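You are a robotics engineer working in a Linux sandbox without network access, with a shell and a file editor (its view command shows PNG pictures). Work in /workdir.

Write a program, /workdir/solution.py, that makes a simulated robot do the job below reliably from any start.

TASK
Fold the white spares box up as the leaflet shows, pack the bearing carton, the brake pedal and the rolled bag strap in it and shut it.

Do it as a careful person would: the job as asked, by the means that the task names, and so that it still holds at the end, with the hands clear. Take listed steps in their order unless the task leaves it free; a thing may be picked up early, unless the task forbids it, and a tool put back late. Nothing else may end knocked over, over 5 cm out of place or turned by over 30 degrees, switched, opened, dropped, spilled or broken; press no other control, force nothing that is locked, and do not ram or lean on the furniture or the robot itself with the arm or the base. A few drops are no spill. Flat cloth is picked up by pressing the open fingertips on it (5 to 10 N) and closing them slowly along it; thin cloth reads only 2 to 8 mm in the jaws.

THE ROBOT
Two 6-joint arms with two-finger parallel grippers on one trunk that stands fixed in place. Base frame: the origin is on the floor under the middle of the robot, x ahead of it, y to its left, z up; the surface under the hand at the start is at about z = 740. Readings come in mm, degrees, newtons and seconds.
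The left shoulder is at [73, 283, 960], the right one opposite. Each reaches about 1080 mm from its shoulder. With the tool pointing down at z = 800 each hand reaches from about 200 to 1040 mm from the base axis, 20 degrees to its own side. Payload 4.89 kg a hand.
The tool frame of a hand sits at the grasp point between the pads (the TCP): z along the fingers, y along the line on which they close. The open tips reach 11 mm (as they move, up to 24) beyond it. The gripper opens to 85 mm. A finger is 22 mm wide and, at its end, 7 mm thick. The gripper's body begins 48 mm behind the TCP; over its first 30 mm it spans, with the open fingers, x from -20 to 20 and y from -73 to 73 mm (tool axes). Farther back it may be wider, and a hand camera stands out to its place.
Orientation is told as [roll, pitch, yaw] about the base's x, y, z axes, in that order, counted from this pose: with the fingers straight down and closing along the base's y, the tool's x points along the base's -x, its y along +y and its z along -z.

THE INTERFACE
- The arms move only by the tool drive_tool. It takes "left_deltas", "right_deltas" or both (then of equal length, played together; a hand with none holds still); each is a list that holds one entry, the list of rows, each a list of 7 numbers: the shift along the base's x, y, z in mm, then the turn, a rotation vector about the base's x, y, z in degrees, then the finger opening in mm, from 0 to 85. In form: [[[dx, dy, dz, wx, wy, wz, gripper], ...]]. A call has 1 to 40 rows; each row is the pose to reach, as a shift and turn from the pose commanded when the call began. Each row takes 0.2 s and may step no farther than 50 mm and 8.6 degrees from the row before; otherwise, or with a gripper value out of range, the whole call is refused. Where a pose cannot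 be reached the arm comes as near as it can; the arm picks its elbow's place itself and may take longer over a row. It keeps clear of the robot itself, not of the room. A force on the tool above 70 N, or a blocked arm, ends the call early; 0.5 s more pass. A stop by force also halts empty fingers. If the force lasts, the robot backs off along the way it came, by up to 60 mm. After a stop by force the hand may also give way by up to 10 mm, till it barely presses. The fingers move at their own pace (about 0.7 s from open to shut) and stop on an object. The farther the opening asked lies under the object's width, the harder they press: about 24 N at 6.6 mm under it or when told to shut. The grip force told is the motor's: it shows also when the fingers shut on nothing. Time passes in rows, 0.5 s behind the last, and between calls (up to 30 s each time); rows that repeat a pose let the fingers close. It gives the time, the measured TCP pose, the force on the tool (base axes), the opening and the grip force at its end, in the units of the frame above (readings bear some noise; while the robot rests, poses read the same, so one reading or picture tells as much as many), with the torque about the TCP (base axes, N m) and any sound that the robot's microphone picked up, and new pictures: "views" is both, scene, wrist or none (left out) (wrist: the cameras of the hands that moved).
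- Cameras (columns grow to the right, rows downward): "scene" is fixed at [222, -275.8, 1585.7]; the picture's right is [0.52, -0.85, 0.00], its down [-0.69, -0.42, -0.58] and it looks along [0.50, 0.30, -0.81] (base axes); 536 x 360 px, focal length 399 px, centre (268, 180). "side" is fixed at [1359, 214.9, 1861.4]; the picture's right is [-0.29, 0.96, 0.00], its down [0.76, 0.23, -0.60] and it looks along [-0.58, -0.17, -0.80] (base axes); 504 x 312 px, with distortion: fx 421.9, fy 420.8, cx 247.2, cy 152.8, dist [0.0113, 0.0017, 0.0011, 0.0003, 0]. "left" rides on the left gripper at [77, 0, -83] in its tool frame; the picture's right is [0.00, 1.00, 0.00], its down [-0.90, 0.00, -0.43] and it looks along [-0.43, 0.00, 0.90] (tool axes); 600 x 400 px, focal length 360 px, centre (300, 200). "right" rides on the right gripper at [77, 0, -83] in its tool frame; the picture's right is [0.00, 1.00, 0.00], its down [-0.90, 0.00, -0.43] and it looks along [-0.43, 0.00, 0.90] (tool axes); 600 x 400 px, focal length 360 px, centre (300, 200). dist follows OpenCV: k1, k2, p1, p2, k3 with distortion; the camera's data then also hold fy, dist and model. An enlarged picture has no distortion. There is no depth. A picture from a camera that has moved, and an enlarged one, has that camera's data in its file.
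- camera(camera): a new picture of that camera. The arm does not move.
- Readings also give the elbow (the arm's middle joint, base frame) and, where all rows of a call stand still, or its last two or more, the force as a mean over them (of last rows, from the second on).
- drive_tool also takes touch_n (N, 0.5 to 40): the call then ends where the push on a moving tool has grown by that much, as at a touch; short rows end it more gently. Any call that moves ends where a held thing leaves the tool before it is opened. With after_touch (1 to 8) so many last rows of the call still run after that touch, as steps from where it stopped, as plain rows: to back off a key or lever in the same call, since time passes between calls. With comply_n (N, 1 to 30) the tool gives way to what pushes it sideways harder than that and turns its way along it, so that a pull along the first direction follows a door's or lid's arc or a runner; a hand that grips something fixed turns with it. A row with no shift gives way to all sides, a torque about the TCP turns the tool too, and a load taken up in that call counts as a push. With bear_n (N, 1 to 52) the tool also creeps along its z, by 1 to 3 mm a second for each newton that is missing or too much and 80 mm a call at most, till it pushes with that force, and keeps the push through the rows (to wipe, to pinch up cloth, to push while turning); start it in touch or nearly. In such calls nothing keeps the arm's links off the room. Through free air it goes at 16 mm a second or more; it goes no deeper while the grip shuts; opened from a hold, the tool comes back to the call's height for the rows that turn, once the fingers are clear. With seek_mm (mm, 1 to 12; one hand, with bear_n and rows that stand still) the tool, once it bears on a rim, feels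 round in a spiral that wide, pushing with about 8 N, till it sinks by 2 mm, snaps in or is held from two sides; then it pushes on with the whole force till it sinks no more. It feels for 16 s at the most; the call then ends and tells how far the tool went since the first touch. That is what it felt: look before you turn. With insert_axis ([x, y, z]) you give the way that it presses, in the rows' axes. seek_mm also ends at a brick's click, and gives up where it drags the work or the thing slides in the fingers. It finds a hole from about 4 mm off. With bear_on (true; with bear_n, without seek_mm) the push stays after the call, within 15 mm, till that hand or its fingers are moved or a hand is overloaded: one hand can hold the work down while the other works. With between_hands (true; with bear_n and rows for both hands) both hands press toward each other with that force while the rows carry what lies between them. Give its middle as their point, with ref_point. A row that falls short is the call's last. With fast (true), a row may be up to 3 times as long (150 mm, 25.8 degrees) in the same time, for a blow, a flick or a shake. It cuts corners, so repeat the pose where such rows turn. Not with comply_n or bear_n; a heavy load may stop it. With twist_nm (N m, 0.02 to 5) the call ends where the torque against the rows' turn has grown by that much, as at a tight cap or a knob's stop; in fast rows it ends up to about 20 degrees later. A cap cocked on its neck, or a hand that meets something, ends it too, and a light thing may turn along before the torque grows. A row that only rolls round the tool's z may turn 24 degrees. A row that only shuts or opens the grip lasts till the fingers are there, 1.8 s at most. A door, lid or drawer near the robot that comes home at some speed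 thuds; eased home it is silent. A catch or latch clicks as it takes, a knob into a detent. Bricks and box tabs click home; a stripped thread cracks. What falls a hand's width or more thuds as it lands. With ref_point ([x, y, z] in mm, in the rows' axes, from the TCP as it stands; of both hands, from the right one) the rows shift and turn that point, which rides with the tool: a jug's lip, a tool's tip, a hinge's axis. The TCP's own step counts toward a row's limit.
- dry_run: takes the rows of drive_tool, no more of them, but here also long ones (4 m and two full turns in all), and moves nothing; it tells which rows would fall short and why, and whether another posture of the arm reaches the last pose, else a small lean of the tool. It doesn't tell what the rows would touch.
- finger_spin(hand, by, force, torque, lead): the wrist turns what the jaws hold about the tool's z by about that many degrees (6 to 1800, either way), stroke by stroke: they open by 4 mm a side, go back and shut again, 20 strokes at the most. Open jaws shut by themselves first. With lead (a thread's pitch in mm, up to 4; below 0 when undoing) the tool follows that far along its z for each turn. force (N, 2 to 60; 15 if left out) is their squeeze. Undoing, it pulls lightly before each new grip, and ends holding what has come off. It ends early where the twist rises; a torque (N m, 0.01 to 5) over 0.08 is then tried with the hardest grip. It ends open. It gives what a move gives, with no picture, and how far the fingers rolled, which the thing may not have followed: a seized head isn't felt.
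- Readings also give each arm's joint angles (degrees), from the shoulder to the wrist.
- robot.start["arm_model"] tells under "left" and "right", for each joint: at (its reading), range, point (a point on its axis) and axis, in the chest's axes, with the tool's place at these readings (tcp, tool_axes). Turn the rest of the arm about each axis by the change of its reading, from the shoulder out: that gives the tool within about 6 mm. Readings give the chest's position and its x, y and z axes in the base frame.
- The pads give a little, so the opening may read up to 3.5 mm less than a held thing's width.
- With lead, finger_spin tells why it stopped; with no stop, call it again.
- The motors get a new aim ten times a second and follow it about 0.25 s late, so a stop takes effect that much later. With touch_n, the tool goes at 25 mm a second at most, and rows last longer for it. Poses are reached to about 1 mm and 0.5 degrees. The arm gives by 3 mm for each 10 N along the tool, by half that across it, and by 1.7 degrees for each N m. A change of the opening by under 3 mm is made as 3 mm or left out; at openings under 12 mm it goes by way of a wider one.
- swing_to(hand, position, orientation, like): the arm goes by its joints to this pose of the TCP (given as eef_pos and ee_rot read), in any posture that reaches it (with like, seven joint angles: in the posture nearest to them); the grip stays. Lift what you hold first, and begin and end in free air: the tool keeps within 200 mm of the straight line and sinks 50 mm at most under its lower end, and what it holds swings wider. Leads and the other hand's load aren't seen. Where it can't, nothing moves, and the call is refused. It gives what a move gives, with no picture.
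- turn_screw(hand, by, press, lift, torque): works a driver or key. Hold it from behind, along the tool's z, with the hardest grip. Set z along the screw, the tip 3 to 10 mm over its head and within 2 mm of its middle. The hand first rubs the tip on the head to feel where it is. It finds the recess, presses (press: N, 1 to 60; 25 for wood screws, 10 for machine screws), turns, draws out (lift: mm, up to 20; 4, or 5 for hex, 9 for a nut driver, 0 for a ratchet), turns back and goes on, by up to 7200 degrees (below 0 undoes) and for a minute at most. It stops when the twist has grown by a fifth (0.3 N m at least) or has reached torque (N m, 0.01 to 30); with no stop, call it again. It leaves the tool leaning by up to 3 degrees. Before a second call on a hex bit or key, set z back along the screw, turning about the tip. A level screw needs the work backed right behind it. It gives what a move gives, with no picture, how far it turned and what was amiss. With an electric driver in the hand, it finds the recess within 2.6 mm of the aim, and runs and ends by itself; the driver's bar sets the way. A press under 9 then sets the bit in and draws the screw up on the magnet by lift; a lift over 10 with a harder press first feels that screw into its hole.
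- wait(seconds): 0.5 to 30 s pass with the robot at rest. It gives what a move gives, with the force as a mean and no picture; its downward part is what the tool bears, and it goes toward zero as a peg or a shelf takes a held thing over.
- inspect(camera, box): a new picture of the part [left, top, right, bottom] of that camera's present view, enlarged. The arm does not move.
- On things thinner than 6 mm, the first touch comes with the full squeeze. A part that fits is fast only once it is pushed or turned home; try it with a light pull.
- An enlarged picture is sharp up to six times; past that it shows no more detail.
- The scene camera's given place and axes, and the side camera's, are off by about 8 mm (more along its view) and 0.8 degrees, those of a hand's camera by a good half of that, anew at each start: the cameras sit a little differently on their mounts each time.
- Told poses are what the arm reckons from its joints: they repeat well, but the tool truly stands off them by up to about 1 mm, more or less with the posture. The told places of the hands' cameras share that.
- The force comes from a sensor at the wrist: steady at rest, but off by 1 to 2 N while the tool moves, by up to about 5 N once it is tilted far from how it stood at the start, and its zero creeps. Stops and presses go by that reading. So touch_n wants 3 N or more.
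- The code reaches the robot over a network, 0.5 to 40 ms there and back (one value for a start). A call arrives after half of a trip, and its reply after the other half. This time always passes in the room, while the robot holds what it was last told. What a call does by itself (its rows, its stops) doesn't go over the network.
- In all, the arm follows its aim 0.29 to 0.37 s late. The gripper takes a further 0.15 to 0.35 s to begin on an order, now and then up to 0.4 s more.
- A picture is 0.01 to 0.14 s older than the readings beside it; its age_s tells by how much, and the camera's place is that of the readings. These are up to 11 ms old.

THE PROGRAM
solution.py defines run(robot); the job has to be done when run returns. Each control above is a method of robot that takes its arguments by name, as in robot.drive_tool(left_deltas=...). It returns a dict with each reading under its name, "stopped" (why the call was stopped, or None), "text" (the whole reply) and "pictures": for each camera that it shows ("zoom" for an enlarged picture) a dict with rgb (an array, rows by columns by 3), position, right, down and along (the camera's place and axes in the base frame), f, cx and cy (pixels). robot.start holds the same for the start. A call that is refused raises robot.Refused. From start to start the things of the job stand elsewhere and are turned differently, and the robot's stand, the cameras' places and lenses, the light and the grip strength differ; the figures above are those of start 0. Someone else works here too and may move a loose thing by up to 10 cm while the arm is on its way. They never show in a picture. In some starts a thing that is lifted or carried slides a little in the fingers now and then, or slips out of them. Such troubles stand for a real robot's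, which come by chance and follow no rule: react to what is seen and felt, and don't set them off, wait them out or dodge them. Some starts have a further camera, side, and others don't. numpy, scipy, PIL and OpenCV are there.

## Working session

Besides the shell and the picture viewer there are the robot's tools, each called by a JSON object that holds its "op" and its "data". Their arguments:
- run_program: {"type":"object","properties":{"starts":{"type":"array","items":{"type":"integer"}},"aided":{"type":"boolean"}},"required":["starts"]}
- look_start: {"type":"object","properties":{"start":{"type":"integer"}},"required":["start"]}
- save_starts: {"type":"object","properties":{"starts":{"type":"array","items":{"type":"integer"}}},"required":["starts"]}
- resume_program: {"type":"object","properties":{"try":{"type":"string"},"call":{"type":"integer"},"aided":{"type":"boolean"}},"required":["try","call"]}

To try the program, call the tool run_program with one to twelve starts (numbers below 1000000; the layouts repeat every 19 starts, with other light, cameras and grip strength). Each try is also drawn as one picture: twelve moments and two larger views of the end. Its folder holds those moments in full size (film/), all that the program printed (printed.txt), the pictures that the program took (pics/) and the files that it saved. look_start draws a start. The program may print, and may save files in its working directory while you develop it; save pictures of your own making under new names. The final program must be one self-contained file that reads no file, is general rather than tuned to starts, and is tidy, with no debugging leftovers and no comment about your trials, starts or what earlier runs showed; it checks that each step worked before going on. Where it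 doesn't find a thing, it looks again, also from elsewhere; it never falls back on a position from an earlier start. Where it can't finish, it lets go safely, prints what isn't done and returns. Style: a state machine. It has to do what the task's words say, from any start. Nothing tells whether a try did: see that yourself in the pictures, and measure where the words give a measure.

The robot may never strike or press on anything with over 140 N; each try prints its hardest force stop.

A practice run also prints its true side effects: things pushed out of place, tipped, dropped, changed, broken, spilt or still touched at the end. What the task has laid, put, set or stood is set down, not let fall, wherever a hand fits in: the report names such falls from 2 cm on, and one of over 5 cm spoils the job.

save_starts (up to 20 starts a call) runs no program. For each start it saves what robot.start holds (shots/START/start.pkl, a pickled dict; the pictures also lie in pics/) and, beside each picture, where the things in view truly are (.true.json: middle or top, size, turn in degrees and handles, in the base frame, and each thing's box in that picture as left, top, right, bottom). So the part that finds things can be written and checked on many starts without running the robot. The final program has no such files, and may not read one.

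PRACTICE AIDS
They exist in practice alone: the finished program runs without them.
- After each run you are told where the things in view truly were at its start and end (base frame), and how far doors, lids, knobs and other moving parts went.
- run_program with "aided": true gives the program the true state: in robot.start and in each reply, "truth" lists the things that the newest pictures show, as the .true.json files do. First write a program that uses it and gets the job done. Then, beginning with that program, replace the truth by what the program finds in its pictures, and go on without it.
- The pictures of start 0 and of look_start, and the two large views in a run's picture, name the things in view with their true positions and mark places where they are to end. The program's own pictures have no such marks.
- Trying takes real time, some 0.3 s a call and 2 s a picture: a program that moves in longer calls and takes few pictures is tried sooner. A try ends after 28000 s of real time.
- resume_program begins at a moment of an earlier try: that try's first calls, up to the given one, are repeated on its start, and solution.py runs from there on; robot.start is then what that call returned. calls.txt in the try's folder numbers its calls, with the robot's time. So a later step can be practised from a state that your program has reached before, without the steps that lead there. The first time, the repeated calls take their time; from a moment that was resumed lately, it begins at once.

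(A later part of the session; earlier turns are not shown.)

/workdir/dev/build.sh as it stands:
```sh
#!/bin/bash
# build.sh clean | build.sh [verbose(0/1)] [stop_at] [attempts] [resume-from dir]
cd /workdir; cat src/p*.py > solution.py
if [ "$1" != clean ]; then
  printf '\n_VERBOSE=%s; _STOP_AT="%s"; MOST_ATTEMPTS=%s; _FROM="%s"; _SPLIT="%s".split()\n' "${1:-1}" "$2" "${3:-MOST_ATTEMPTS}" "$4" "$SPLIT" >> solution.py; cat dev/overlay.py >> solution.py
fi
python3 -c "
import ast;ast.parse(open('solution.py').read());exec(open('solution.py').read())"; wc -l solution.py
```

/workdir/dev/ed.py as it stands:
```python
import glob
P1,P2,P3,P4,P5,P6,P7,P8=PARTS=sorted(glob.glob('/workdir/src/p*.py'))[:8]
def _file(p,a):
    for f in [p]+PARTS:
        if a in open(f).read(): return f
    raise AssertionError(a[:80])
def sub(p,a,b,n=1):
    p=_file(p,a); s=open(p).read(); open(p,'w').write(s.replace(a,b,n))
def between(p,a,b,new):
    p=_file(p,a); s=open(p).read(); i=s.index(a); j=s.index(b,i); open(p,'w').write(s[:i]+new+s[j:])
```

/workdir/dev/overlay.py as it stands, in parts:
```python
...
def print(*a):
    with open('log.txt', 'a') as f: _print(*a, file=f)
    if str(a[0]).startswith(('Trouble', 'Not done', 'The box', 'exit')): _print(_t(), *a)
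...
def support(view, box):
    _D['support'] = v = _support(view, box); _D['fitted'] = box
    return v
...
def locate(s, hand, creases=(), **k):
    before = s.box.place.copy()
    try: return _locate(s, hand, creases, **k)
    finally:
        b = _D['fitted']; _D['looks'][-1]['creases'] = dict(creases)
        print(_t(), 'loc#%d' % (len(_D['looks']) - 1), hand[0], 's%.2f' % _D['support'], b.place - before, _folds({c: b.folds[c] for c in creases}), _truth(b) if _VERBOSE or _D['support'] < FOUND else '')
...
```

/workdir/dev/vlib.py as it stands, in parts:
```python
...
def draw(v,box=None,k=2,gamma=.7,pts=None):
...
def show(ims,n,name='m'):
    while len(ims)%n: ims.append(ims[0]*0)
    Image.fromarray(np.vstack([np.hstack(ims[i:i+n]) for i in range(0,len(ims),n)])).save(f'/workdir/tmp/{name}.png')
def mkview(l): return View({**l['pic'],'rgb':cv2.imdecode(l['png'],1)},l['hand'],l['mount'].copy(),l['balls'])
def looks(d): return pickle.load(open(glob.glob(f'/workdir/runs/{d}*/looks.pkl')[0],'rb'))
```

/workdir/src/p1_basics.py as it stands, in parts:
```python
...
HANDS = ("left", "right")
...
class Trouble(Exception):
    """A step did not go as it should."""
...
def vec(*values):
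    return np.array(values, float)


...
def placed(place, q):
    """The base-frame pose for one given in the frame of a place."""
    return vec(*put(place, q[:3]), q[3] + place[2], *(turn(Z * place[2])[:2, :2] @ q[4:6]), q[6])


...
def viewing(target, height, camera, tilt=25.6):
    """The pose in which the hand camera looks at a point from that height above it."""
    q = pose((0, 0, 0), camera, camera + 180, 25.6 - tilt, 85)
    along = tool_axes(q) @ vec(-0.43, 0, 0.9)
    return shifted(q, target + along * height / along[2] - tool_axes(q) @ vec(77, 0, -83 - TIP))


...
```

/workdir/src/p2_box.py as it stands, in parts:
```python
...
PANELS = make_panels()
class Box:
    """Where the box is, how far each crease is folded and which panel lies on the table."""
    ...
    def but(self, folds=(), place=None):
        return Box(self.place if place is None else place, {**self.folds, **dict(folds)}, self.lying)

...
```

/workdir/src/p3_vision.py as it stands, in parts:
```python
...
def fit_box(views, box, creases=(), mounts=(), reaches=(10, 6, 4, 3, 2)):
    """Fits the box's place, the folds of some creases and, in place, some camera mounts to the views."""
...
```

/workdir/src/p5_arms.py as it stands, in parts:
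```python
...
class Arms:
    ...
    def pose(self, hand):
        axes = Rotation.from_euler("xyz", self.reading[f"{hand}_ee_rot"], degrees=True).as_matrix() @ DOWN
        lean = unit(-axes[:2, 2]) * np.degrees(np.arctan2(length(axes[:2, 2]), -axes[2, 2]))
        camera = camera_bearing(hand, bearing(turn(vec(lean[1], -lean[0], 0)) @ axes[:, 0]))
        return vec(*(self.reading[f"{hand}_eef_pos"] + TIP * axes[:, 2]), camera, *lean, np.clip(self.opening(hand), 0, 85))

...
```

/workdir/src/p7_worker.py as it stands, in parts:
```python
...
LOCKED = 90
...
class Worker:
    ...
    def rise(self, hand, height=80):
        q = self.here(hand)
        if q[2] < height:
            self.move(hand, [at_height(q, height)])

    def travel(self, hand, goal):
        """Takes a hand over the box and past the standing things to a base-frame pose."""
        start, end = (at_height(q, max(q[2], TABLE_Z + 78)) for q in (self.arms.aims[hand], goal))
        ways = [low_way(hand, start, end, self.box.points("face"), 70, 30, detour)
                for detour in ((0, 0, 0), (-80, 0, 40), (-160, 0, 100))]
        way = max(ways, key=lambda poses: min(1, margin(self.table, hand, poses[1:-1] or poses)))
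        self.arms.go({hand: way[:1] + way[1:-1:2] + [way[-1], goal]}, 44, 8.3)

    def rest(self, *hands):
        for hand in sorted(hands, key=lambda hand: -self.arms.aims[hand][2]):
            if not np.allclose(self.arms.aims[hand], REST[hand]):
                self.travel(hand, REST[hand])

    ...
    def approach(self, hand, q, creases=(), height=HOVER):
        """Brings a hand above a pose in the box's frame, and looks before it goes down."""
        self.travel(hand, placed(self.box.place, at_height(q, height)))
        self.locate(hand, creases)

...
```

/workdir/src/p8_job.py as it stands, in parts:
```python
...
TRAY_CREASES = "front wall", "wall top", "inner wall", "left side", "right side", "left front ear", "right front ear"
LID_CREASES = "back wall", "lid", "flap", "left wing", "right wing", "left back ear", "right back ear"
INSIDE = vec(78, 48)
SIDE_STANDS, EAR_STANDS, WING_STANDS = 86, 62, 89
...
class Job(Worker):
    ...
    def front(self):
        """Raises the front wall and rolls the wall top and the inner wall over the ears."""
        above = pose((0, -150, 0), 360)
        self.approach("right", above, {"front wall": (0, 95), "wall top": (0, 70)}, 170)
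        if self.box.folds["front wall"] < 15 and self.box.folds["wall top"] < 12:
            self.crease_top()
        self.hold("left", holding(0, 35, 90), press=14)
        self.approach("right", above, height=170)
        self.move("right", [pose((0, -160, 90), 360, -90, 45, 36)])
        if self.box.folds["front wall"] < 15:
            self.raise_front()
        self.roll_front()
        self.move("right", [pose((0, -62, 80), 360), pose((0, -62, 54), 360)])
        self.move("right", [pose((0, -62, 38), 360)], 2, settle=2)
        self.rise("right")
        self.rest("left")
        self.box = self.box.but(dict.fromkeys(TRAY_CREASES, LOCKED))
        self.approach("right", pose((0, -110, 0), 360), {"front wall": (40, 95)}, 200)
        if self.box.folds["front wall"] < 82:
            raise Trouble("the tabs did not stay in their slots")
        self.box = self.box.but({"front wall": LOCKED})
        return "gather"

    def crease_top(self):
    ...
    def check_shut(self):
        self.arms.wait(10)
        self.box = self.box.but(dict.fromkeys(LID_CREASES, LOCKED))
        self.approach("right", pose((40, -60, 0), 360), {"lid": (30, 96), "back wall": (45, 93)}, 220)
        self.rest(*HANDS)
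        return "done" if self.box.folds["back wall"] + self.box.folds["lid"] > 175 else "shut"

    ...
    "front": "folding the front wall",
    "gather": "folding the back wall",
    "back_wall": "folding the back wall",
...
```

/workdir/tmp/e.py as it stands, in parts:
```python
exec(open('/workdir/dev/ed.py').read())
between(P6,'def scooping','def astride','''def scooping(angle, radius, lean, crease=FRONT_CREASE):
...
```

{"op": "run_program", "data": {"starts": [0,2,13,3], "aided": true}}

```text
start 0: the program ran to its end; ended at 994 s after 425 calls; force stops 0; side effects: none; picture: runs/039_start0/film.png
truly, at the start (base frame, mm): white spares box middle [601.0, 30.0, 742.0], turned 24.0 degrees; bearing carton middle [615.0, -209.0, 749.0], turned -30.0 degrees; white spares box inside top [600.0, 31.0, 743.0], turned 24.0 degrees; brake pedal middle [387.0, -59.0, 748.0], turned -125.0 degrees; rolled bag strap middle [832.0, 202.0, 749.0], turned -61.0 degrees; white spares box right lid wing middle [622.0, 233.0, 742.0], turned to 0.0 degrees (shut 90.0, open 0.0); white spares box right back ear middle [667.0, 157.0, 742.0], turned to 0.0 degrees (shut 90.0, open 0.0); white spares box lid flap middle [496.0, 260.0, 742.0], turned to -0.0 degrees (shut 90.0, open 0.0); white spares box lid middle [529.0, 187.0, 742.0], turned to 0.1 degrees (shut 90.0, open 0.0); box leaflet middle [899.0, -247.0, 873.0], turned -117.0 degrees; white spares box back wall middle [564.0, 111.0, 742.0], turned to -0.1 degrees (shut 90.0, open 0.0); white spares box right side middle [704.0, 77.0, 742.0], turned to -0.0 degrees (shut 90.0, open 0.0); white spares box inner wall middle [659.0, -98.0, 742.0], turned to 0.0 degrees (shut 90.0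, open 0.0); white spares box left lid wing middle [433.0, 147.0, 742.0], turned to 0.0 degrees (shut 90.0, open 0.0); clamp bar middle [979.0, 258.0, 744.0], turned -135.0 degrees; white spares box wall top middle [648.0, -75.0, 742.0], turned to 0.0 degrees (shut 90.0, open 0.0)
truly, at the end (base frame, mm): white spares box middle [535.0, -2.0, 741.0], turned -55.0 degrees; bearing carton middle [570.0, -43.0, 752.0], turned 35.0 degrees; white spares box inside top [537.0, -1.0, 743.0], turned -55.0 degrees; brake pedal middle [542.0, 0.0, 751.0], turned -145.0 degrees; rolled bag strap middle [512.0, 41.0, 752.0], turned -56.0 degrees; white spares box right front ear middle [520.0, -90.0, 764.0], turned to 89.6 degrees (shut 90.0, open 0.0); white spares box left back ear middle [550.0, 88.0, 764.0], turned to 89.4 degrees (shut 90.0, open 0.0); white spares box left lid wing middle [490.0, 70.0, 771.0], turned to 98.0 degrees (shut 90.0, open 0.0); white spares box left side middle [483.0, 73.0, 764.0], turned to 90.0 degrees (shut 90.0, open 0.0); white spares box wall top middle [483.0, -38.0, 787.0], turned to 89.5 degrees (shut 90.0, open 0.0); white spares box right side middle [588.0, -77.0, 764.0], turned to 89.5 degrees (shut 90.0, open 0.0); white spares box right lid wing middle [587.0, -69.0, 771.0], turned to 98.0 degrees (shut 90.0, open 0.0); white spares box front wall middle [481.0, -40.0, 764.0], turned to 89.3 degrees (shut 90.0, open 0.0); white spares box lid flap middle [490.0, -34.0, 770.0], turned to 87.4 degrees (shut 90.0, open 0.0); white spares box inner wall middle [486.0, -36.0, 764.0], turned to 89.6 degrees (shut 90.0, open 0.0); white spares box back wall middle [591.0, 37.0, 764.0], turned to 87.1 degrees (shut 90.0, open 0.0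)
truly, parts that move: white spares box right lid wing turns from 90 (shut) to 0 (open) degrees: 0 at the start, 0 to 164.4 on the way, 98 at the end; white spares box right back ear turns from 90 (shut) to 0 (open) degrees: 0 at the start, -68 to 154.8 on the way, 89.3 at the end; white spares box lid flap turns from 90 (shut) to 0 (open) degrees: -0 at the start, -0 to 102 on the way, 87.4 at the end; white spares box lid turns from 90 (shut) to 0 (open) degrees: 0.1 at the start, -0.1 to 92 on the way, 92 at the end; white spares box back wall turns from 90 (shut) to 0 (open) degrees: -0.1 at the start, -0.7 to 90.6 on the way, 87.1 at the end; white spares box right side turns from 90 (shut) to 0 (open) degrees: -0 at the start, -0 to 157.4 on the way, 89.5 at the end; white spares box inner wall turns from 90 (shut) to 0 (open) degrees: 0 at the start, -1 to 109 on the way, 89.6 at the end; white spares box left lid wing turns from 90 (shut) to 0 (open) degrees: 0 at the start, 0 to 164.4 on the way, 98 at the end
[425 994] The box is folded, packed and shut.

start 2: the program ran to its end; ended at 1019 s after 449 calls; force stops 0; side effects: none; picture: runs/039_start2/film.png
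truly, at the start (base frame, mm): white spares box middle [805.0, -86.0, 742.0], turned 10.0 degrees; bearing carton middle [666.0, -287.0, 749.0], turned 99.0 degrees; white spares box inside top [804.0, -84.0, 743.0], turned 10.0 degrees; brake pedal middle [589.0, -80.0, 748.0], turned 30.0 degrees; rolled bag strap middle [998.0, 41.0, 749.0], turned -83.0 degrees; white spares box left lid wing middle [672.0, 70.0, 742.0], turned to 0.0 degrees (shut 90.0, open 0.0); white spares box left back ear middle [677.0, -18.0, 742.0], turned to 0.0 degrees (shut 90.0, open 0.0); white spares box lid flap middle [761.0, 163.0, 742.0], turned to -0.0 degrees (shut 90.0, open 0.0); white spares box lid middle [775.0, 85.0, 742.0], turned to 0.1 degrees (shut 90.0, open 0.0); white spares box left front ear middle [708.0, -196.0, 742.0], turned to -0.0 degrees (shut 90.0, open 0.0); white spares box back wall middle [789.0, 2.0, 742.0], turned to -0.0 degrees (shut 90.0, open 0.0); white spares box left side middle [692.0, -106.0, 742.0], turned to -0.0 degrees (shut 90.0, open 0.0); white spares box inner wall middle [829.0, -224.0, 742.0], turned to 0.0 degrees (shut 90.0, open 0.0); white spares box right lid wing middle [876.0, 105.0, 742.0], turned to 0.0 degrees (shut 90.0, open 0.0); white spares box wall top middle [825.0, -199.0, 742.0], turned to 0.0 degrees (shut 90.0, open 0.0); white spares box front wall middle [820.0, -174.0, 742.0], turned to -0.1 degrees (shut 90.0, open 0.0)
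truly, at the end (base frame, mm): white spares box middle [571.0, -39.0, 741.0], turned -55.0 degrees; bearing carton middle [603.0, -80.0, 752.0], turned -144.0 degrees; white spares box inside top [572.0, -38.0, 743.0], turned -55.0 degrees; brake pedal middle [574.0, -38.0, 751.0], turned 36.0 degrees; rolled bag strap middle [544.0, 3.0, 752.0], turned -108.0 degrees; white spares box right front ear middle [556.0, -128.0, 764.0], turned to 89.6 degrees (shut 90.0, open 0.0); white spares box wall top middle [519.0, -76.0, 787.0], turned to 85.8 degrees (shut 90.0, open 0.0); white spares box front wall middle [516.0, -78.0, 764.0], turned to 89.3 degrees (shut 90.0, open 0.0); white spares box lid flap middle [526.0, -71.0, 770.0], turned to 87.2 degrees (shut 90.0, open 0.0); white spares box inner wall middle [522.0, -74.0, 765.0], turned to 93.3 degrees (shut 90.0, open 0.0); white spares box right side middle [624.0, -114.0, 764.0], turned to 89.1 degrees (shut 90.0, open 0.0); white spares box right lid wing middle [623.0, -106.0, 771.0], turned to 97.8 degrees (shut 90.0, open 0.0); white spares box left lid wing middle [525.0, 32.0, 770.0], turned to 97.5 degrees (shut 90.0, open 0.0); white spares box left side middle [518.0, 35.0, 764.0], turned to 89.7 degrees (shut 90.0, open 0.0); white spares box left back ear middle [584.0, 51.0, 764.0], turned to 89.4 degrees (shut 90.0, open 0.0); white spares box lid middle [577.0, -35.0, 787.0], turned to 92.3 degrees (shut 90.0, open 0.0)
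truly, parts that move: white spares box left lid wing turns from 90 (shut) to 0 (open) degrees: 0 at the start, 0 to 163.9 on the way, 97.5 at the end; white spares box left back ear turns from 90 (shut) to 0 (open) degrees: 0 at the start, -65.9 to 153.3 on the way, 89.4 at the end; white spares box lid flap turns from 90 (shut) to 0 (open) degrees: -0 at the start, -0 to 101.8 on the way, 87.2 at the end; white spares box lid turns from 90 (shut) to 0 (open) degrees: 0.1 at the start, -0.1 to 92.3 on the way, 92.3 at the end; white spares box left front ear turns from 90 (shut) to 0 (open) degrees: -0 at the start, -65.9 to 152.3 on the way, 89.6 at the end; white spares box back wall turns from 90 (shut) to 0 (open) degrees: -0 at the start, -0.6 to 90.6 on the way, 87.2 at the end; white spares box left side turns from 90 (shut) to 0 (open) degrees: -0 at the start, -0 to 156.7 on the way, 89.7 at the end; white spares box inner wall turns from 90 (shut) to 0 (open) degrees: 0 at the start, -1 to 109 on the way, 93.3 at the end
[351 816] Trouble while packing the spares: it slipped from the fingers.
[449 1019] The box is folded, packed and shut.

start 13: the program ran to its end; ended at 1029 s after 437 calls; force stops 0; side effects: none; picture: runs/039_start13/film.png
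truly, at the start (base frame, mm): white spares box middle [696.0, 3.0, 741.0], turned -168.0 degrees; bearing carton middle [657.0, -181.0, 752.0], turned -138.0 degrees; white spares box inside top [697.0, 2.0, 743.0], turned -168.0 degrees; brake pedal middle [568.0, -145.0, 748.0], turned -93.0 degrees; rolled bag strap middle [1020.0, -20.0, 749.0], turned 166.0 degrees; white spares box lid flap middle [749.0, -244.0, 741.0], turned to 0.0 degrees (shut 90.0, open 0.0); white spares box right lid wing middle [631.0, -190.0, 741.0], turned to 0.0 degrees (shut 90.0, open 0.0); white spares box lid middle [732.0, -166.0, 741.0], turned to 0.0 degrees (shut 90.0, open 0.0); white spares box right back ear middle [603.0, -107.0, 741.0], turned to 0.0 degrees (shut 90.0, open 0.0); white spares box left lid wing middle [834.0, -147.0, 741.0], turned to 0.0 degrees (shut 90.0, open 0.0); white spares box inner wall middle [667.0, 141.0, 741.0], turned to -0.0 degrees (shut 90.0, open 0.0); white spares box back wall middle [715.0, -84.0, 741.0], turned to -0.0 degrees (shut 90.0, open 0.0); white spares box wall top middle [672.0, 116.0, 741.0], turned to -0.0 degrees (shut 90.0, open 0.0); white spares box front wall middle [678.0, 91.0, 741.0], turned to -0.0 degrees (shut 90.0, open 0.0); white spares box left front ear middle [789.0, 117.0, 742.0], turned to -0.0 degrees (shut 90.0, open 0.0); white spares box right front ear middle [566.0, 70.0, 741.0], turned to 0.0 degrees (shut 90.0, open 0.0)
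truly, at the end (base frame, mm): white spares box middle [565.0, -53.0, 741.0], turned -55.0 degrees; bearing carton middle [599.0, -91.0, 752.0], turned 35.0 degrees; white spares box inside top [566.0, -52.0, 743.0], turned -55.0 degrees; brake pedal middle [571.0, -50.0, 751.0], turned -146.0 degrees; rolled bag strap middle [541.0, -10.0, 752.0], turned 170.0 degrees; white spares box right front ear middle [550.0, -141.0, 764.0], turned to 89.6 degrees (shut 90.0, open 0.0); white spares box wall top middle [513.0, -89.0, 787.0], turned to 86.9 degrees (shut 90.0, open 0.0); white spares box front wall middle [510.0, -91.0, 764.0], turned to 89.3 degrees (shut 90.0, open 0.0); white spares box lid flap middle [520.0, -85.0, 771.0], turned to 87.7 degrees (shut 90.0, open 0.0); white spares box inner wall middle [516.0, -87.0, 765.0], turned to 92.2 degrees (shut 90.0, open 0.0); white spares box right lid wing middle [617.0, -120.0, 771.0], turned to 97.0 degrees (shut 90.0, open 0.0); white spares box right side middle [618.0, -128.0, 764.0], turned to 89.4 degrees (shut 90.0, open 0.0); white spares box lid middle [571.0, -49.0, 788.0], turned to 91.7 degrees (shut 90.0, open 0.0); white spares box left front ear middle [477.0, -38.0, 764.0], turned to 89.6 degrees (shut 90.0, open 0.0); white spares box left lid wing middle [520.0, 19.0, 771.0], turned to 97.8 degrees (shut 90.0, open 0.0); white spares box left side middle [512.0, 22.0, 764.0], turned to 90.0 degrees (shut 90.0, open 0.0)
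truly, parts that move: white spares box lid flap turns from 90 (shut) to 0 (open) degrees: 0 at the start, 0 to 103 on the way, 87.7 at the end; white spares box right lid wing turns from 90 (shut) to 0 (open) degrees: 0 at the start, 0 to 163.4 on the way, 97 at the end; white spares box lid turns from 90 (shut) to 0 (open) degrees: 0 at the start, -0.3 to 91.7 on the way, 91.7 at the end; white spares box right back ear turns from 90 (shut) to 0 (open) degrees: 0 at the start, -66 to 154.6 on the way, 89.3 at the end; white spares box left lid wing turns from 90 (shut) to 0 (open) degrees: 0 at the start, 0 to 164.5 on the way, 97.8 at the end; white spares box inner wall turns from 90 (shut) to 0 (open) degrees: -0 at the start, -2 to 107.9 on the way, 92.2 at the end; white spares box back wall turns from 90 (shut) to 0 (open) degrees: -0 at the start, -0.9 to 90.6 on the way, 87.1 at the end; white spares box wall top turns from 90 (shut) to 0 (open) degrees: -0 at the start, -0.8 to 98.3 on the way, 86.9 at the end
[437 1029] The box is folded, packed and shut.

start 3: the program ran to its end; ended at 1112 s after 477 calls; force stops 0; side effects: none; picture: runs/039_start3/film.png
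truly, at the start (base frame, mm): white spares box middle [567.0, 6.0, 741.0], turned -114.0 degrees; bearing carton middle [497.0, -271.0, 749.0], turned 175.0 degrees; white spares box inside top [569.0, 5.0, 743.0], turned -114.0 degrees; brake pedal middle [427.0, -191.0, 748.0], turned -164.0 degrees; rolled bag strap middle [717.0, 233.0, 749.0], turned -168.0 degrees; box leaflet middle [808.0, -327.0, 873.0], turned -127.0 degrees; white spares box left front ear middle [529.0, 147.0, 741.0], turned to -0.0 degrees (shut 90.0, open 0.0); white spares box left side middle [613.0, 110.0, 741.0], turned to 0.0 degrees (shut 90.0, open 0.0); white spares box right lid wing middle [687.0, -160.0, 741.0], turned to 0.0 degrees (shut 90.0, open 0.0); white spares box right back ear middle [603.0, -134.0, 741.0], turned to 0.0 degrees (shut 90.0, open 0.0); white spares box front wall middle [485.0, 42.0, 741.0], turned to -0.0 degrees (shut 90.0, open 0.0); white spares box wall top middle [462.0, 52.0, 741.0], turned to -0.0 degrees (shut 90.0, open 0.0); white spares box inner wall middle [438.0, 62.0, 741.0], turned to 0.0 degrees (shut 90.0, open 0.0); white spares box left back ear middle [694.0, 74.0, 741.0], turned to 0.0 degrees (shut 90.0, open 0.0); white spares box right side middle [521.0, -99.0, 741.0], turned to 0.0 degrees (shut 90.0, open 0.0); white spares box back wall middle [649.0, -30.0, 741.0], turned to -0.0 degrees (shut 90.0, open 0.0)
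truly, at the end (base frame, mm): white spares box middle [548.0, 10.0, 741.0], turned -56.0 degrees; bearing carton middle [581.0, -31.0, 752.0], turned -146.0 degrees; white spares box inside top [549.0, 11.0, 743.0], turned -56.0 degrees; brake pedal middle [552.0, 9.0, 751.0], turned -146.0 degrees; rolled bag strap middle [524.0, 53.0, 752.0], turned -163.0 degrees; white spares box left lid wing middle [504.0, 82.0, 770.0], turned to 99.1 degrees (shut 90.0, open 0.0); white spares box left side middle [496.0, 86.0, 764.0], turned to 90.3 degrees (shut 90.0, open 0.0); white spares box left back ear middle [563.0, 100.0, 764.0], turned to 89.4 degrees (shut 90.0, open 0.0); white spares box right front ear middle [531.0, -78.0, 764.0], turned to 89.6 degrees (shut 90.0, open 0.0); white spares box wall top middle [495.0, -26.0, 787.0], turned to 89.6 degrees (shut 90.0, open 0.0); box leaflet middle [808.0, -327.0, 873.0], turned -127.0 degrees; white spares box right side middle [599.0, -66.0, 764.0], turned to 89.2 degrees (shut 90.0, open 0.0); white spares box left front ear middle [460.0, 26.0, 764.0], turned to 89.6 degrees (shut 90.0, open 0.0); white spares box right lid wing middle [599.0, -57.0, 770.0], turned to 98.8 degrees (shut 90.0, open 0.0); white spares box front wall middle [492.0, -27.0, 764.0], turned to 89.3 degrees (shut 90.0, open 0.0); white spares box lid middle [554.0, 14.0, 787.0], turned to 92.5 degrees (shut 90.0, open 0.0)
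truly, parts that move: white spares box left front ear turns from 90 (shut) to 0 (open) degrees: -0 at the start, -69.3 to 153.4 on the way, 89.6 at the end; white spares box left side turns from 90 (shut) to 0 (open) degrees: 0 at the start, 0 to 157.8 on the way, 90.3 at the end; white spares box right lid wing turns from 90 (shut) to 0 (open) degrees: 0 at the start, 0 to 165.6 on the way, 98.8 at the end; white spares box right back ear turns from 90 (shut) to 0 (open) degrees: 0 at the start, -66.1 to 155.3 on the way, 89.3 at the end; white spares box front wall turns from 90 (shut) to 0 (open) degrees: -0 at the start, -0 to 90.6 on the way, 89.3 at the end; white spares box wall top turns from 90 (shut) to 0 (open) degrees: -0 at the start, -0 to 98.2 on the way, 89.6 at the end; white spares box inner wall turns from 90 (shut) to 0 (open) degrees: 0 at the start, -1 to 108.6 on the way, 89.5 at the end; white spares box left back ear turns from 90 (shut) to 0 (open) degrees: 0 at the start, -69.3 to 153.8 on the way, 89.4 at the end
[233 543] Trouble while folding the front wall: the tabs did not stay in their slots.
[462 1089] Trouble while shutting the lid: the box is not as expected.
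[477 1112] Trouble while shutting the lid: there is no way to move the brake pedal.
[477 1112] Not done: shutting the lid and all that follows.
```

```bash
cd /workdir; sed -n '/== ears/,$p' runs/039_start3/log.txt | cut -c1-230
```

```text
[178 416] ===== ears -> front cpu3
[181 421] loc#32 r s0.78 [-1.8 -1.5 -0.1]  | true d[-1.1  0.5] yaw+0.5 lbe80 lfe79 ls86 rbe80 rfe80 rs86
[185 430] loc#33 l s0.99 [-0.   0.8 -0.1]  | true d[-0.4  0.1] yaw+0.6 lbe80 lfe79 ls86 rbe80 rfe80 rs86
[189 437] hold l F[ 2.1 -1.9 42.4] at[-0.2  0.   0.9]
[192 440] loc#34 r s0.79 [ 0.4 -1.   0.2]  | true d[-1.5  0.3] yaw+0.4 lbe80 lfe79 ls86 rbe80 rfe80 rs86
[198 451] lift_edge r wall top True level -0.4
[202 457] loc#35 l s0.97 [-2.   3.  -0.2]  | true d[-0.1  0.5] yaw-0.4 lbe80 lfe79 ls86 rbe80 rfe80 rs86 wt19
[206 464] hold l F[ 1.4 -0.2 33. ] at[ 0.4 -0.   0.8]
[209 466] loc#36 r s0.85 [ 0.7 -0.8  0. ]  | true d[-1.2  0.4] yaw-0.4 lbe80 lfe79 ls86 rbe80 rfe80 rs86 wt19
[219 502] STOP stopped in row 10 (right hand): the held thing left the tool; the commanded pose is now the measured one
[226 529] roll_front 
[233 543] loc#37 r s0.67 [5.5 4.3 0.2] fw81 | true d[-2.1 -6.9] yaw-0.6 fw89 iw90 lbe80 lfe90 ls91 rbe80 rfe90 rs91 wt89
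Trouble while folding the front wall: the tabs did not stay in their slots.
[248 567] ===== recover -> None cpu1
[251 572] loc#42 r s0.82 [-0.2 -2.1  0.1] fw95 wt37 | true d[-2.2  0.3] yaw-0.5 fw89 iw90 lbe80 lfe90 ls91 rbe80 rfe90 rs91 wt89
[254 578] loc#43 l s0.97 [-1.   1.5 -0.2]  | true d[-0.4  0.3] yaw-0.2 fw89 iw90 lbe80 lfe90 ls91 rbe80 rfe90 rs91 wt89
[258 586] hold l F[ 1.8  0.3 30.7] at[0.1 0.7 0.9]
[261 588] loc#44 r s0.87 [ 1.2 -1.4  0.2]  | true d[-2.2  0.2] yaw-0.5 fw89 iw90 lbe80 lfe90 ls91 rbe80 rfe90 rs91 wt89
[272 629] roll_front 
[279 642] loc#45 r s0.63 [-1.6  1.3 -0. ] fw97 | true d[-1.6  0.5] yaw-0.5 fw89 iw89 lbe80 lfe90 ls91 rbe80 rfe90 rs91 wt90
[280 643] ===== front -> gather cpu1
[281 644] ===== gather -> back_wall cpu0
[284 648] loc#46 r s1.00 [ 0.  -0.  -0.2]  | true d[-1.7  0.4] yaw-0.3 iw89 lbe80 ls91 rbe80 rs91 wt90
[288 655] hold r F[ 2.4 -1.9 34.4] at[0.  0.  0.9]
[291 662] loc#47 l s0.99 [-0.5  1.2  0.3]  | true d[-0.4  0.2] yaw-0.5 lbe80 lfe90 ls91 rbe80 rs91 wt90
[300 696] loc#48 l s0.95 [-0.3  1.  -0.3] bw47 | true d[ 1.1 20.1] yaw-0.2 bw46 fw89 iw90 lfe90 ls90 rbe86 wt89
[301 697] ===== back_wall -> wings_and_flap cpu1
[304 704] loc#49 l s1.00 [ 0.7 -0.1  0.1]  | true d[ 0.1 18.7] yaw-0.3 bw46 lbe86 ls90 rbe86 rfe90 rs89 wt89
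[310 715] lift_edge l left wing True level -0.1
[317 752] loc#50 l s0.94 [ 0.1 -0.2  0.1] lw99 | true d[-0.1 18.8] yaw-0.4 bw46 lbe86 ls90 lw100 rbe86 rfe90 rs89 wt89
[320 757] loc#51 l s0.98 [ 0.2 -0.3  0.1] fl3 | true d[-0.4 18.7] yaw-0.5 bw46 lbe86 ls90 lw100 rbe86 rfe90 rs89 wt89
[327 770] lift_edge l flap True level -0.4
[333 780] loc#52 l s0.97 [2.3 1.1 0.2] fl56 | true d[-0.8 16.2] yaw-0.7 bw46 fl52 lbe86 ls90 lw100 rbe86 rfe90 rs89 wt89
[338 795] loc#53 l s0.97 [-2.2 -1.7 -0.2]  | true d[-1.  18.9] yaw-0.5 bw46 fl52 iw90 lbe86 lfe90 ls90 lw100 rbe86 wt89
[342 803] hold l F[ 1.2  2.3 35.4] at[-0.3 -0.1  1.2]
[345 807] loc#54 r s1.00 [-0.1 -1.  -0.1] rw-2 | true d[-1.8 19.6] yaw-0.4 bw46 fl52 iw90 lbe86 ls90 lw100 rbe86 rs89 wt89
[353 822] lift_edge r right wing True level -1.3
[360 858] loc#55 r s0.87 [-0.4  1.5  0.1] rw97 | true d[-0.3 19.1] yaw-0.5 bw46 fl52 iw90 lbe86 ls90 lw100 rbe86 rs89 rw100 wt89
[362 864] ===== wings_and_flap -> stand_up cpu2
[365 869] loc#56 l s0.92 [-1.1  0.9 -0.4] bw46 | true d[ 0.9 19.5] yaw-0.1 bw46 fw89 iw90 lbe86 lfe90 ls90 lw100 rbe86 rfe90 rs89 wt89
[373 888] loc#57 r s0.88 [ 0.3 -2.6  0.2] bw44 | true d[-2.4 -0.4] yaw-0.3 fl52 fw89 iw90 lfe90 ls90 lw100 rfe90 rs89 rw100 wt89
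[374 890] ===== stand_up -> pack cpu1
[387 917] take l brake pedal [ 568. -316.  743.  216.    0.    0.] -> [557.  13. 746. 214.] now [556.5  12.1  34. ] 
[400 944] take r bearing carton [ 498. -272.  743.  266.    0.    0.] -> [585. -29. 746. 304.] now [584.7 -28.7 124. ] 
[413 973] take l rolled bag strap [ 592. -232.  743.  125.    0.    0.] -> [528.  55. 746. 124.] now [527.8  54.2   4.3] 
[417 980] loc#64 r s0.88 [ 0.3  0.5 -0. ] bw44 | true d[-2.2 -0.9] yaw-0.2 fl52 fw89 iw90 lfe90 ls90 lw100 rfe90 rs89 rw100 wt89
[420 982] ===== pack -> shut cpu2
[423 987] loc#66 r s0.97 [-1.3 -0.3 -0.2] bw42 | true d[-1.7  0.3] yaw-0.1 fw89 iw90 lbe86 lfe90 ls90 rbe85 rfe90 rs89 rw100 wt89
[426 992] loc#67 r s0.79 [ 2.9  1.  -0.1]  | true d[-2.4 -2.6] yaw+0.0 bw42 fw89 iw90 lbe86 lfe90 ls90 rbe85 rfe90 rs89 wt89
[430 999] hold r F[ 2.8 -3.2 17.9] at[0.  2.9 0.2]
[450 1058] ===== shut -> check_shut cpu1
[454 1073] loc#68 r s0.86 [-7.7 -2.6  0.1] bw87 li86 | true d[0.5 1. ] yaw-0.1 bw87 fl87 fw89 iw90 lfe90 li92 rbe89 rfe90 rs89 rw99 wt90
[456 1078] ===== check_shut -> shut cpu0
[459 1084] loc#69 r s0.87 [-0.6  1.5  0. ] bw88 li39 | true d[2.1 0.7] yaw-0.1 fl87 fw89 iw90 lfe90 ls90 lw99 li92 rfe90 rs89 rw99 wt90
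[462 1089] loc#70 r s0.47 [ 3.5 -0.5 -0.3]  | true d[-0.3 -1.9] yaw+0.2 fl87 fw89 iw90 lfe90 ls90 lw99 li92 rfe90 rs89 rw99 wt90
[462 1089] hold r F[ 0.7 -1.4  1.4] at[-0.4  0.8 59.5]
Trouble while shutting the lid: the box is not as expected.
Trouble while shutting the lid: there is no way to move the brake pedal.
Not done: shutting the lid and all that follows.
```

View /workdir/runs/039_start3/film.png

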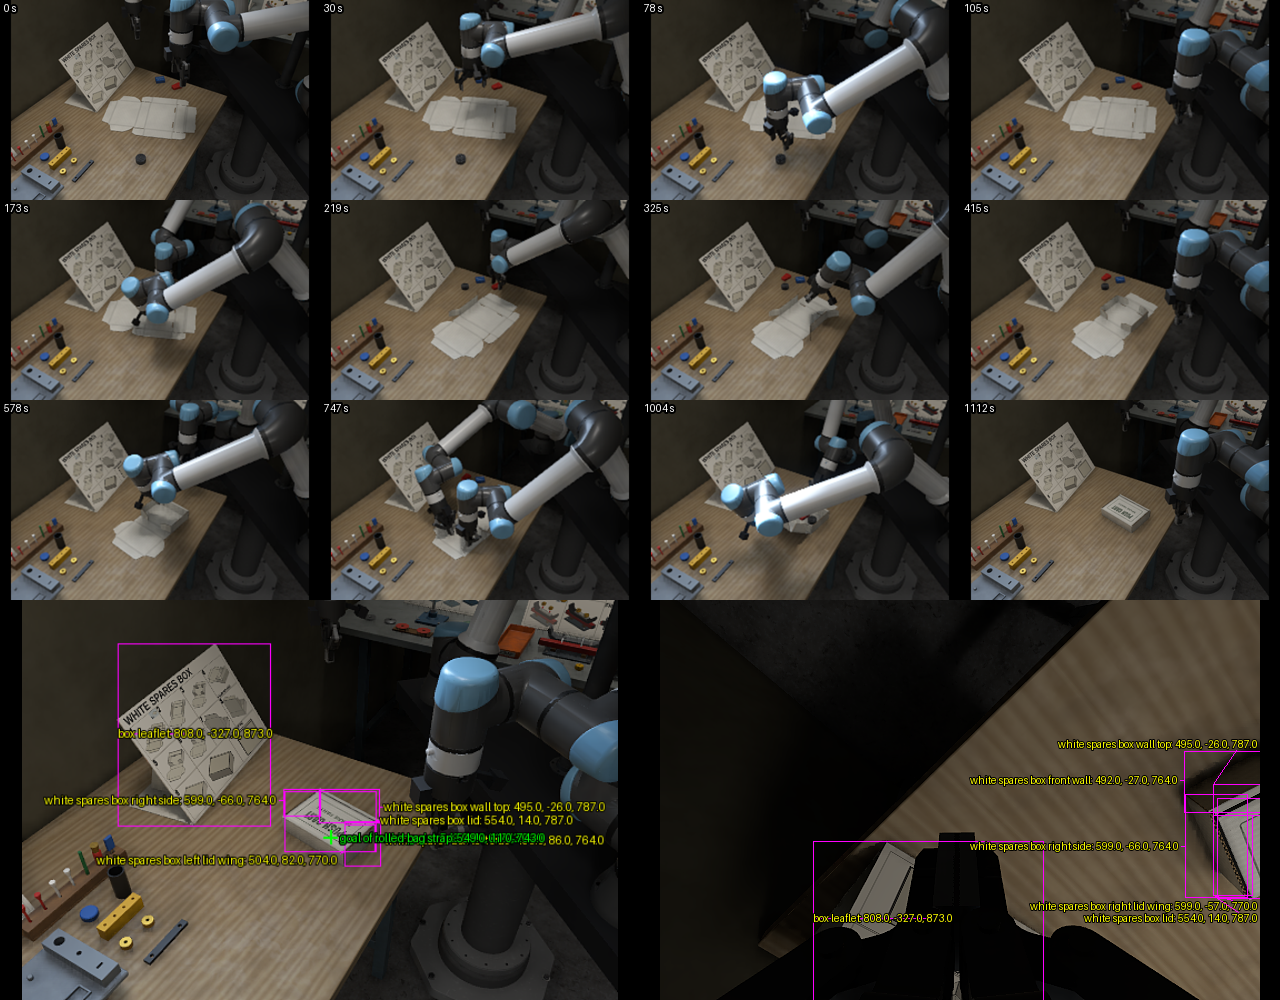

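```bash
cd /workdir; cat dev/vlib.py; cat dev/mont.py
```

```text
import sys, pickle, time, glob
sys.path.insert(0,'/workdir/dev')
import os
for f in sorted(glob.glob('/workdir/src/p*.py')): exec(compile(open(f).read(), f, 'exec'))
from PIL import Image
np.set_printoptions(precision=2, suppress=True, linewidth=200)
def own_pose(p):
    A=np.array([p['right'],p['down'],p['along']]).T
    C=np.array([[0,1,0],unit(vec(-.9,0,-.43)),unit(vec(-.43,0,.9))]).T
    R=A@C.T; t=np.array(p['position'])-R@vec(77,0,-83)
    up=-R[:,2]; lean=unit(up[:2])*np.degrees(np.arccos(min(1,up[2]))); x=(turn(vec(lean[1],-lean[0],0))@R)[:,0]
    return vec(*(t+TIP*R[:,2]),bearing(x),*lean,85)
def survey(s):
    P,T,T0=pickle.load(open(glob.glob(f'/workdir/runs/027_start{s}/survey.pkl')[0],'rb'))
    M={h:np.zeros(6) for h in HANDS}
    return [View(p,p['hand'],M[p['hand']],arm_balls(p['hand'],own_pose(p))) for p in P],M,T
def draw(v,box=None,k=2,gamma=.7,pts=None):
    im=(np.clip(v.rgb/max(120,np.percentile(v.rgb,99)),0,1)**gamma*255*(.6+.4*v.open[...,None])).astype(np.uint8)
    im=cv2.resize(im,None,fx=k,fy=k,interpolation=cv2.INTER_CUBIC)
    if box is not None:
        n,px,nr=white_edges(v,box); o,c=find_edges(v,px,nr,1.5); s=v.sees(px)
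        for p,cc in zip(px[s],c[s]): cv2.circle(im,tuple(int(x) for x in ((p+.5)*k-.5)*16),20,(0,200,0) if cc>.5 else (255,0,0),-1,cv2.LINE_AA,4)
    if pts is not None:
        for p in v.project(pts): cv2.circle(im,tuple(int(x) for x in ((p+.5)*k-.5)*16),20,(255,255,0),-1,cv2.LINE_AA,4)
    return im
def show(ims,n,name='m'):
    while len(ims)%n: ims.append(ims[0]*0)
    Image.fromarray(np.vstack([np.hstack(ims[i:i+n]) for i in range(0,len(ims),n)])).save(f'/workdir/tmp/{name}.png')
def mkview(l): return View({**l['pic'],'rgb':cv2.imdecode(l['png'],1)},l['hand'],l['mount'].copy(),l['balls'])
def looks(d): return pickle.load(open(glob.glob(f'/workdir/runs/{d}*/looks.pkl')[0],'rb'))
import sys
from PIL import Image, ImageDraw
import numpy as np
fs=sys.argv[2:]; n=int(sys.argv[1])
ims=[Image.open(f).convert('RGB') for f in fs]
w=max(i.width for i in ims); h=max(i.height for i in ims)
W=Image.new('RGB',(w*n,h*((len(ims)+n-1)//n)))
for k,(i,f) in enumerate(zip(ims,fs)):
    a=np.array(i)/255.; i=Image.fromarray((a**0.7*255).astype(np.uint8))
    ImageDraw.Draw(i).text((4,4),f.split('/')[-1],fill=(255,255,0)); W.paste(i,(k%n*w,k//n*h))
W.save('/workdir/tmp/m.png')
```

```bash
cd /workdir; cat > tmp/a.py <<'E'
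from vlib import *
L=looks('039_start3')
ims=[]
for i in (37,45,68,69):
    l=L[i]; v=mkview(l); T=l['truth']; b=T['white spares box']
    f={k:t['now'] for k,t in T.items() if 'now' in t and k in PANELS}
    box=Box(*l['box']); 
    print(i,box.place,b['centre'],b['yaw'],{k:round(x) for k,x in box.folds.items() if x})
    tb=fit_box([v],box.but(f))
    print(tb.place, support(v,tb))
    ims.append(draw(v,tb,1))
show(ims,2)
E
PYTHONPATH=dev python3 tmp/a.py
```

```text
Traceback (most recent call last):
  File "/workdir/tmp/a.py", line 1, in <module>
    from vlib import *
  File "/workdir/dev/vlib.py", line 4, in <module>
    for f in sorted(glob.glob('/workdir/src/p*.py')): exec(compile(open(f).read(), f, 'exec'))
                                                      ~~~~^^^^^^^^^^^^^^^^^^^^^^^^^^^^^^^^^^^^
  File "/workdir/src/p1_basics.py", line 8, in <module>
    import cv2
ModuleNotFoundError: No module named 'cv2'
```

View /workdir/tmp/m.png

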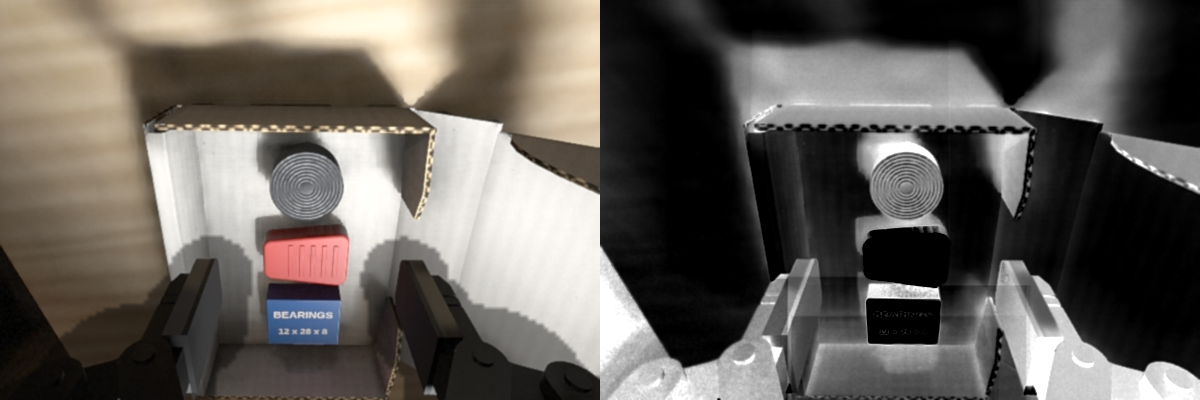

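```bash
cd /workdir; sed -i '1s/.*/import sys; sys.path.insert(0,"\/workdir\/dev")\nfrom vlib import */' tmp/a.py; python3 tmp/a.py
```

```text
37 [555.35   9.84 -55.58] [554.0, 12.0, 741.0] -56.0 {'front wall': 90, 'wall top': 90, 'inner wall': 90, 'right side': 90, 'right front ear': 90, 'right back ear': 80, 'left side': 90, 'left front ear': 90, 'left back ear': 82}
[554.71  10.43 -55.52] 0.8967078
45 [555.1   10.1  -55.51] [553.0, 13.0, 741.0] -56.0 {'front wall': 90, 'wall top': 90, 'inner wall': 90, 'right side': 90, 'right front ear': 90, 'right back ear': 80, 'left side': 90, 'left front ear': 90, 'left back ear': 83}
[553.3   11.68 -55.58] 0.9161166
68 [554.56  12.46 -56.01] [548.0, 10.0, 741.0] -56.0 {'front wall': 90, 'wall top': 90, 'inner wall': 90, 'back wall': 90, 'lid': 90, 'flap': 90, 'right side': 90, 'right front ear': 90, 'right back ear': 90, 'right wing': 90, 'left side': 90, 'left front ear': 90, 'left back ear': 90, 'left wing': 90}
[546.52  11.47 -55.88] 0.81545645
69 [546.86   9.88 -55.93] [548.0, 10.0, 741.0] -56.0 {'front wall': 90, 'wall top': 90, 'inner wall': 90, 'back wall': 87, 'lid': 86, 'flap': 90, 'right side': 90, 'right front ear': 90, 'right back ear': 90, 'right wing': 90, 'left side': 90, 'left front ear': 90, 'left back ear': 90, 'left wing': 90}
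[548.5    8.11 -55.97] 1.0
```

View /workdir/tmp/m.png

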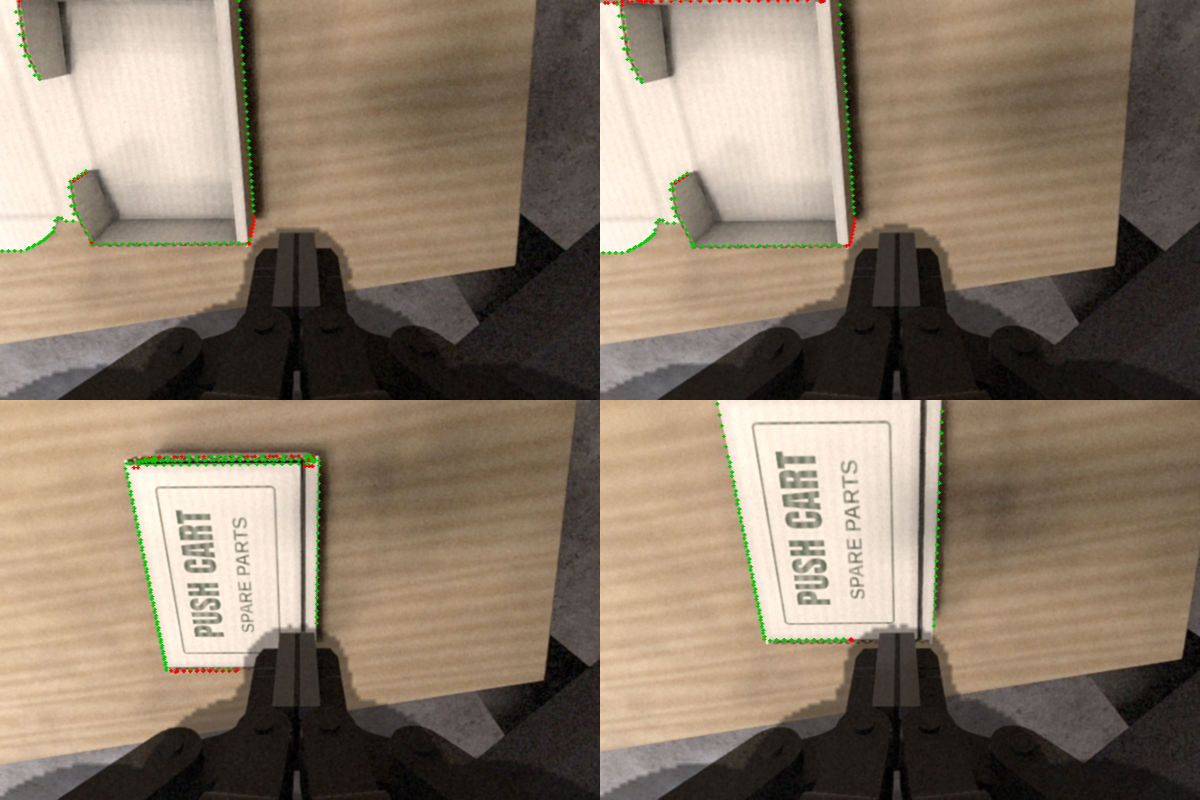

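```bash
cd /workdir; python3 - <<'E'
exec(open('dev/ed.py').read())
sub(P8,'''        self.rise("right")
        self.rest("left")
        self.box = self.box.but(dict.fromkeys(TRAY_CREASES, LOCKED))
        self.approach("right", pose((0, -110, 0), 360), {"front wall": (40, 95)}, 200)
        if self.box.folds["front wall"] < 82:
            raise Trouble("the tabs did not stay in their slots")
        self.box = self.box.but({"front wall": LOCKED})
        return "gather"
''','''        return "check_front"

    def check_front(self):
        """The front wall stays upright only if the inner wall's tabs sit in their slots."""
        self.box = self.box.but(dict.fromkeys(TRAY_CREASES, LOCKED))
        self.look_from_left({"front wall": (39, 90)})
        if self.box.folds["front wall"] < 75:
            self.box = self.box.but(SPRUNG_FRONT)
            self.rest("left")
            return "front"
        self.box = self.box.but({"front wall": LOCKED})
        return "gather"

    def look_from_left(self, creases):
        """Looks at the whole box aslant, which shows how high its parts stand."""
        self.rise("right")
        self.rest(*HANDS)
        self.travel("left", placed(self.box.place, viewing(vec(-50, 20, 0), 270, 180, 38)))
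        self.locate("left", creases)
''')
sub(P8,'''INSIDE = vec(78, 48)''','''SPRUNG_FRONT = {"front wall": 53, "wall top": 57, "inner wall": 62, "left side": 86, "right side": 86,
                "left front ear": 79, "right front ear": 79}
INSIDE = vec(78, 48)''')
sub(P8,'''        self.approach("right", pose((40, -60, 0), 360), {"lid": (30, 96), "back wall": (45, 93)}, 220)
''','''        self.look_from_left({"lid": (30, 96), "back wall": (45, 93)})
''')
sub(P8,'''    "gather": "folding the back wall",''','''    "check_front": "folding the front wall",
    "gather": "folding the back wall",''')
E
dev/build.sh 1 "back_wall" 2
```

```text
1769 solution.py
```

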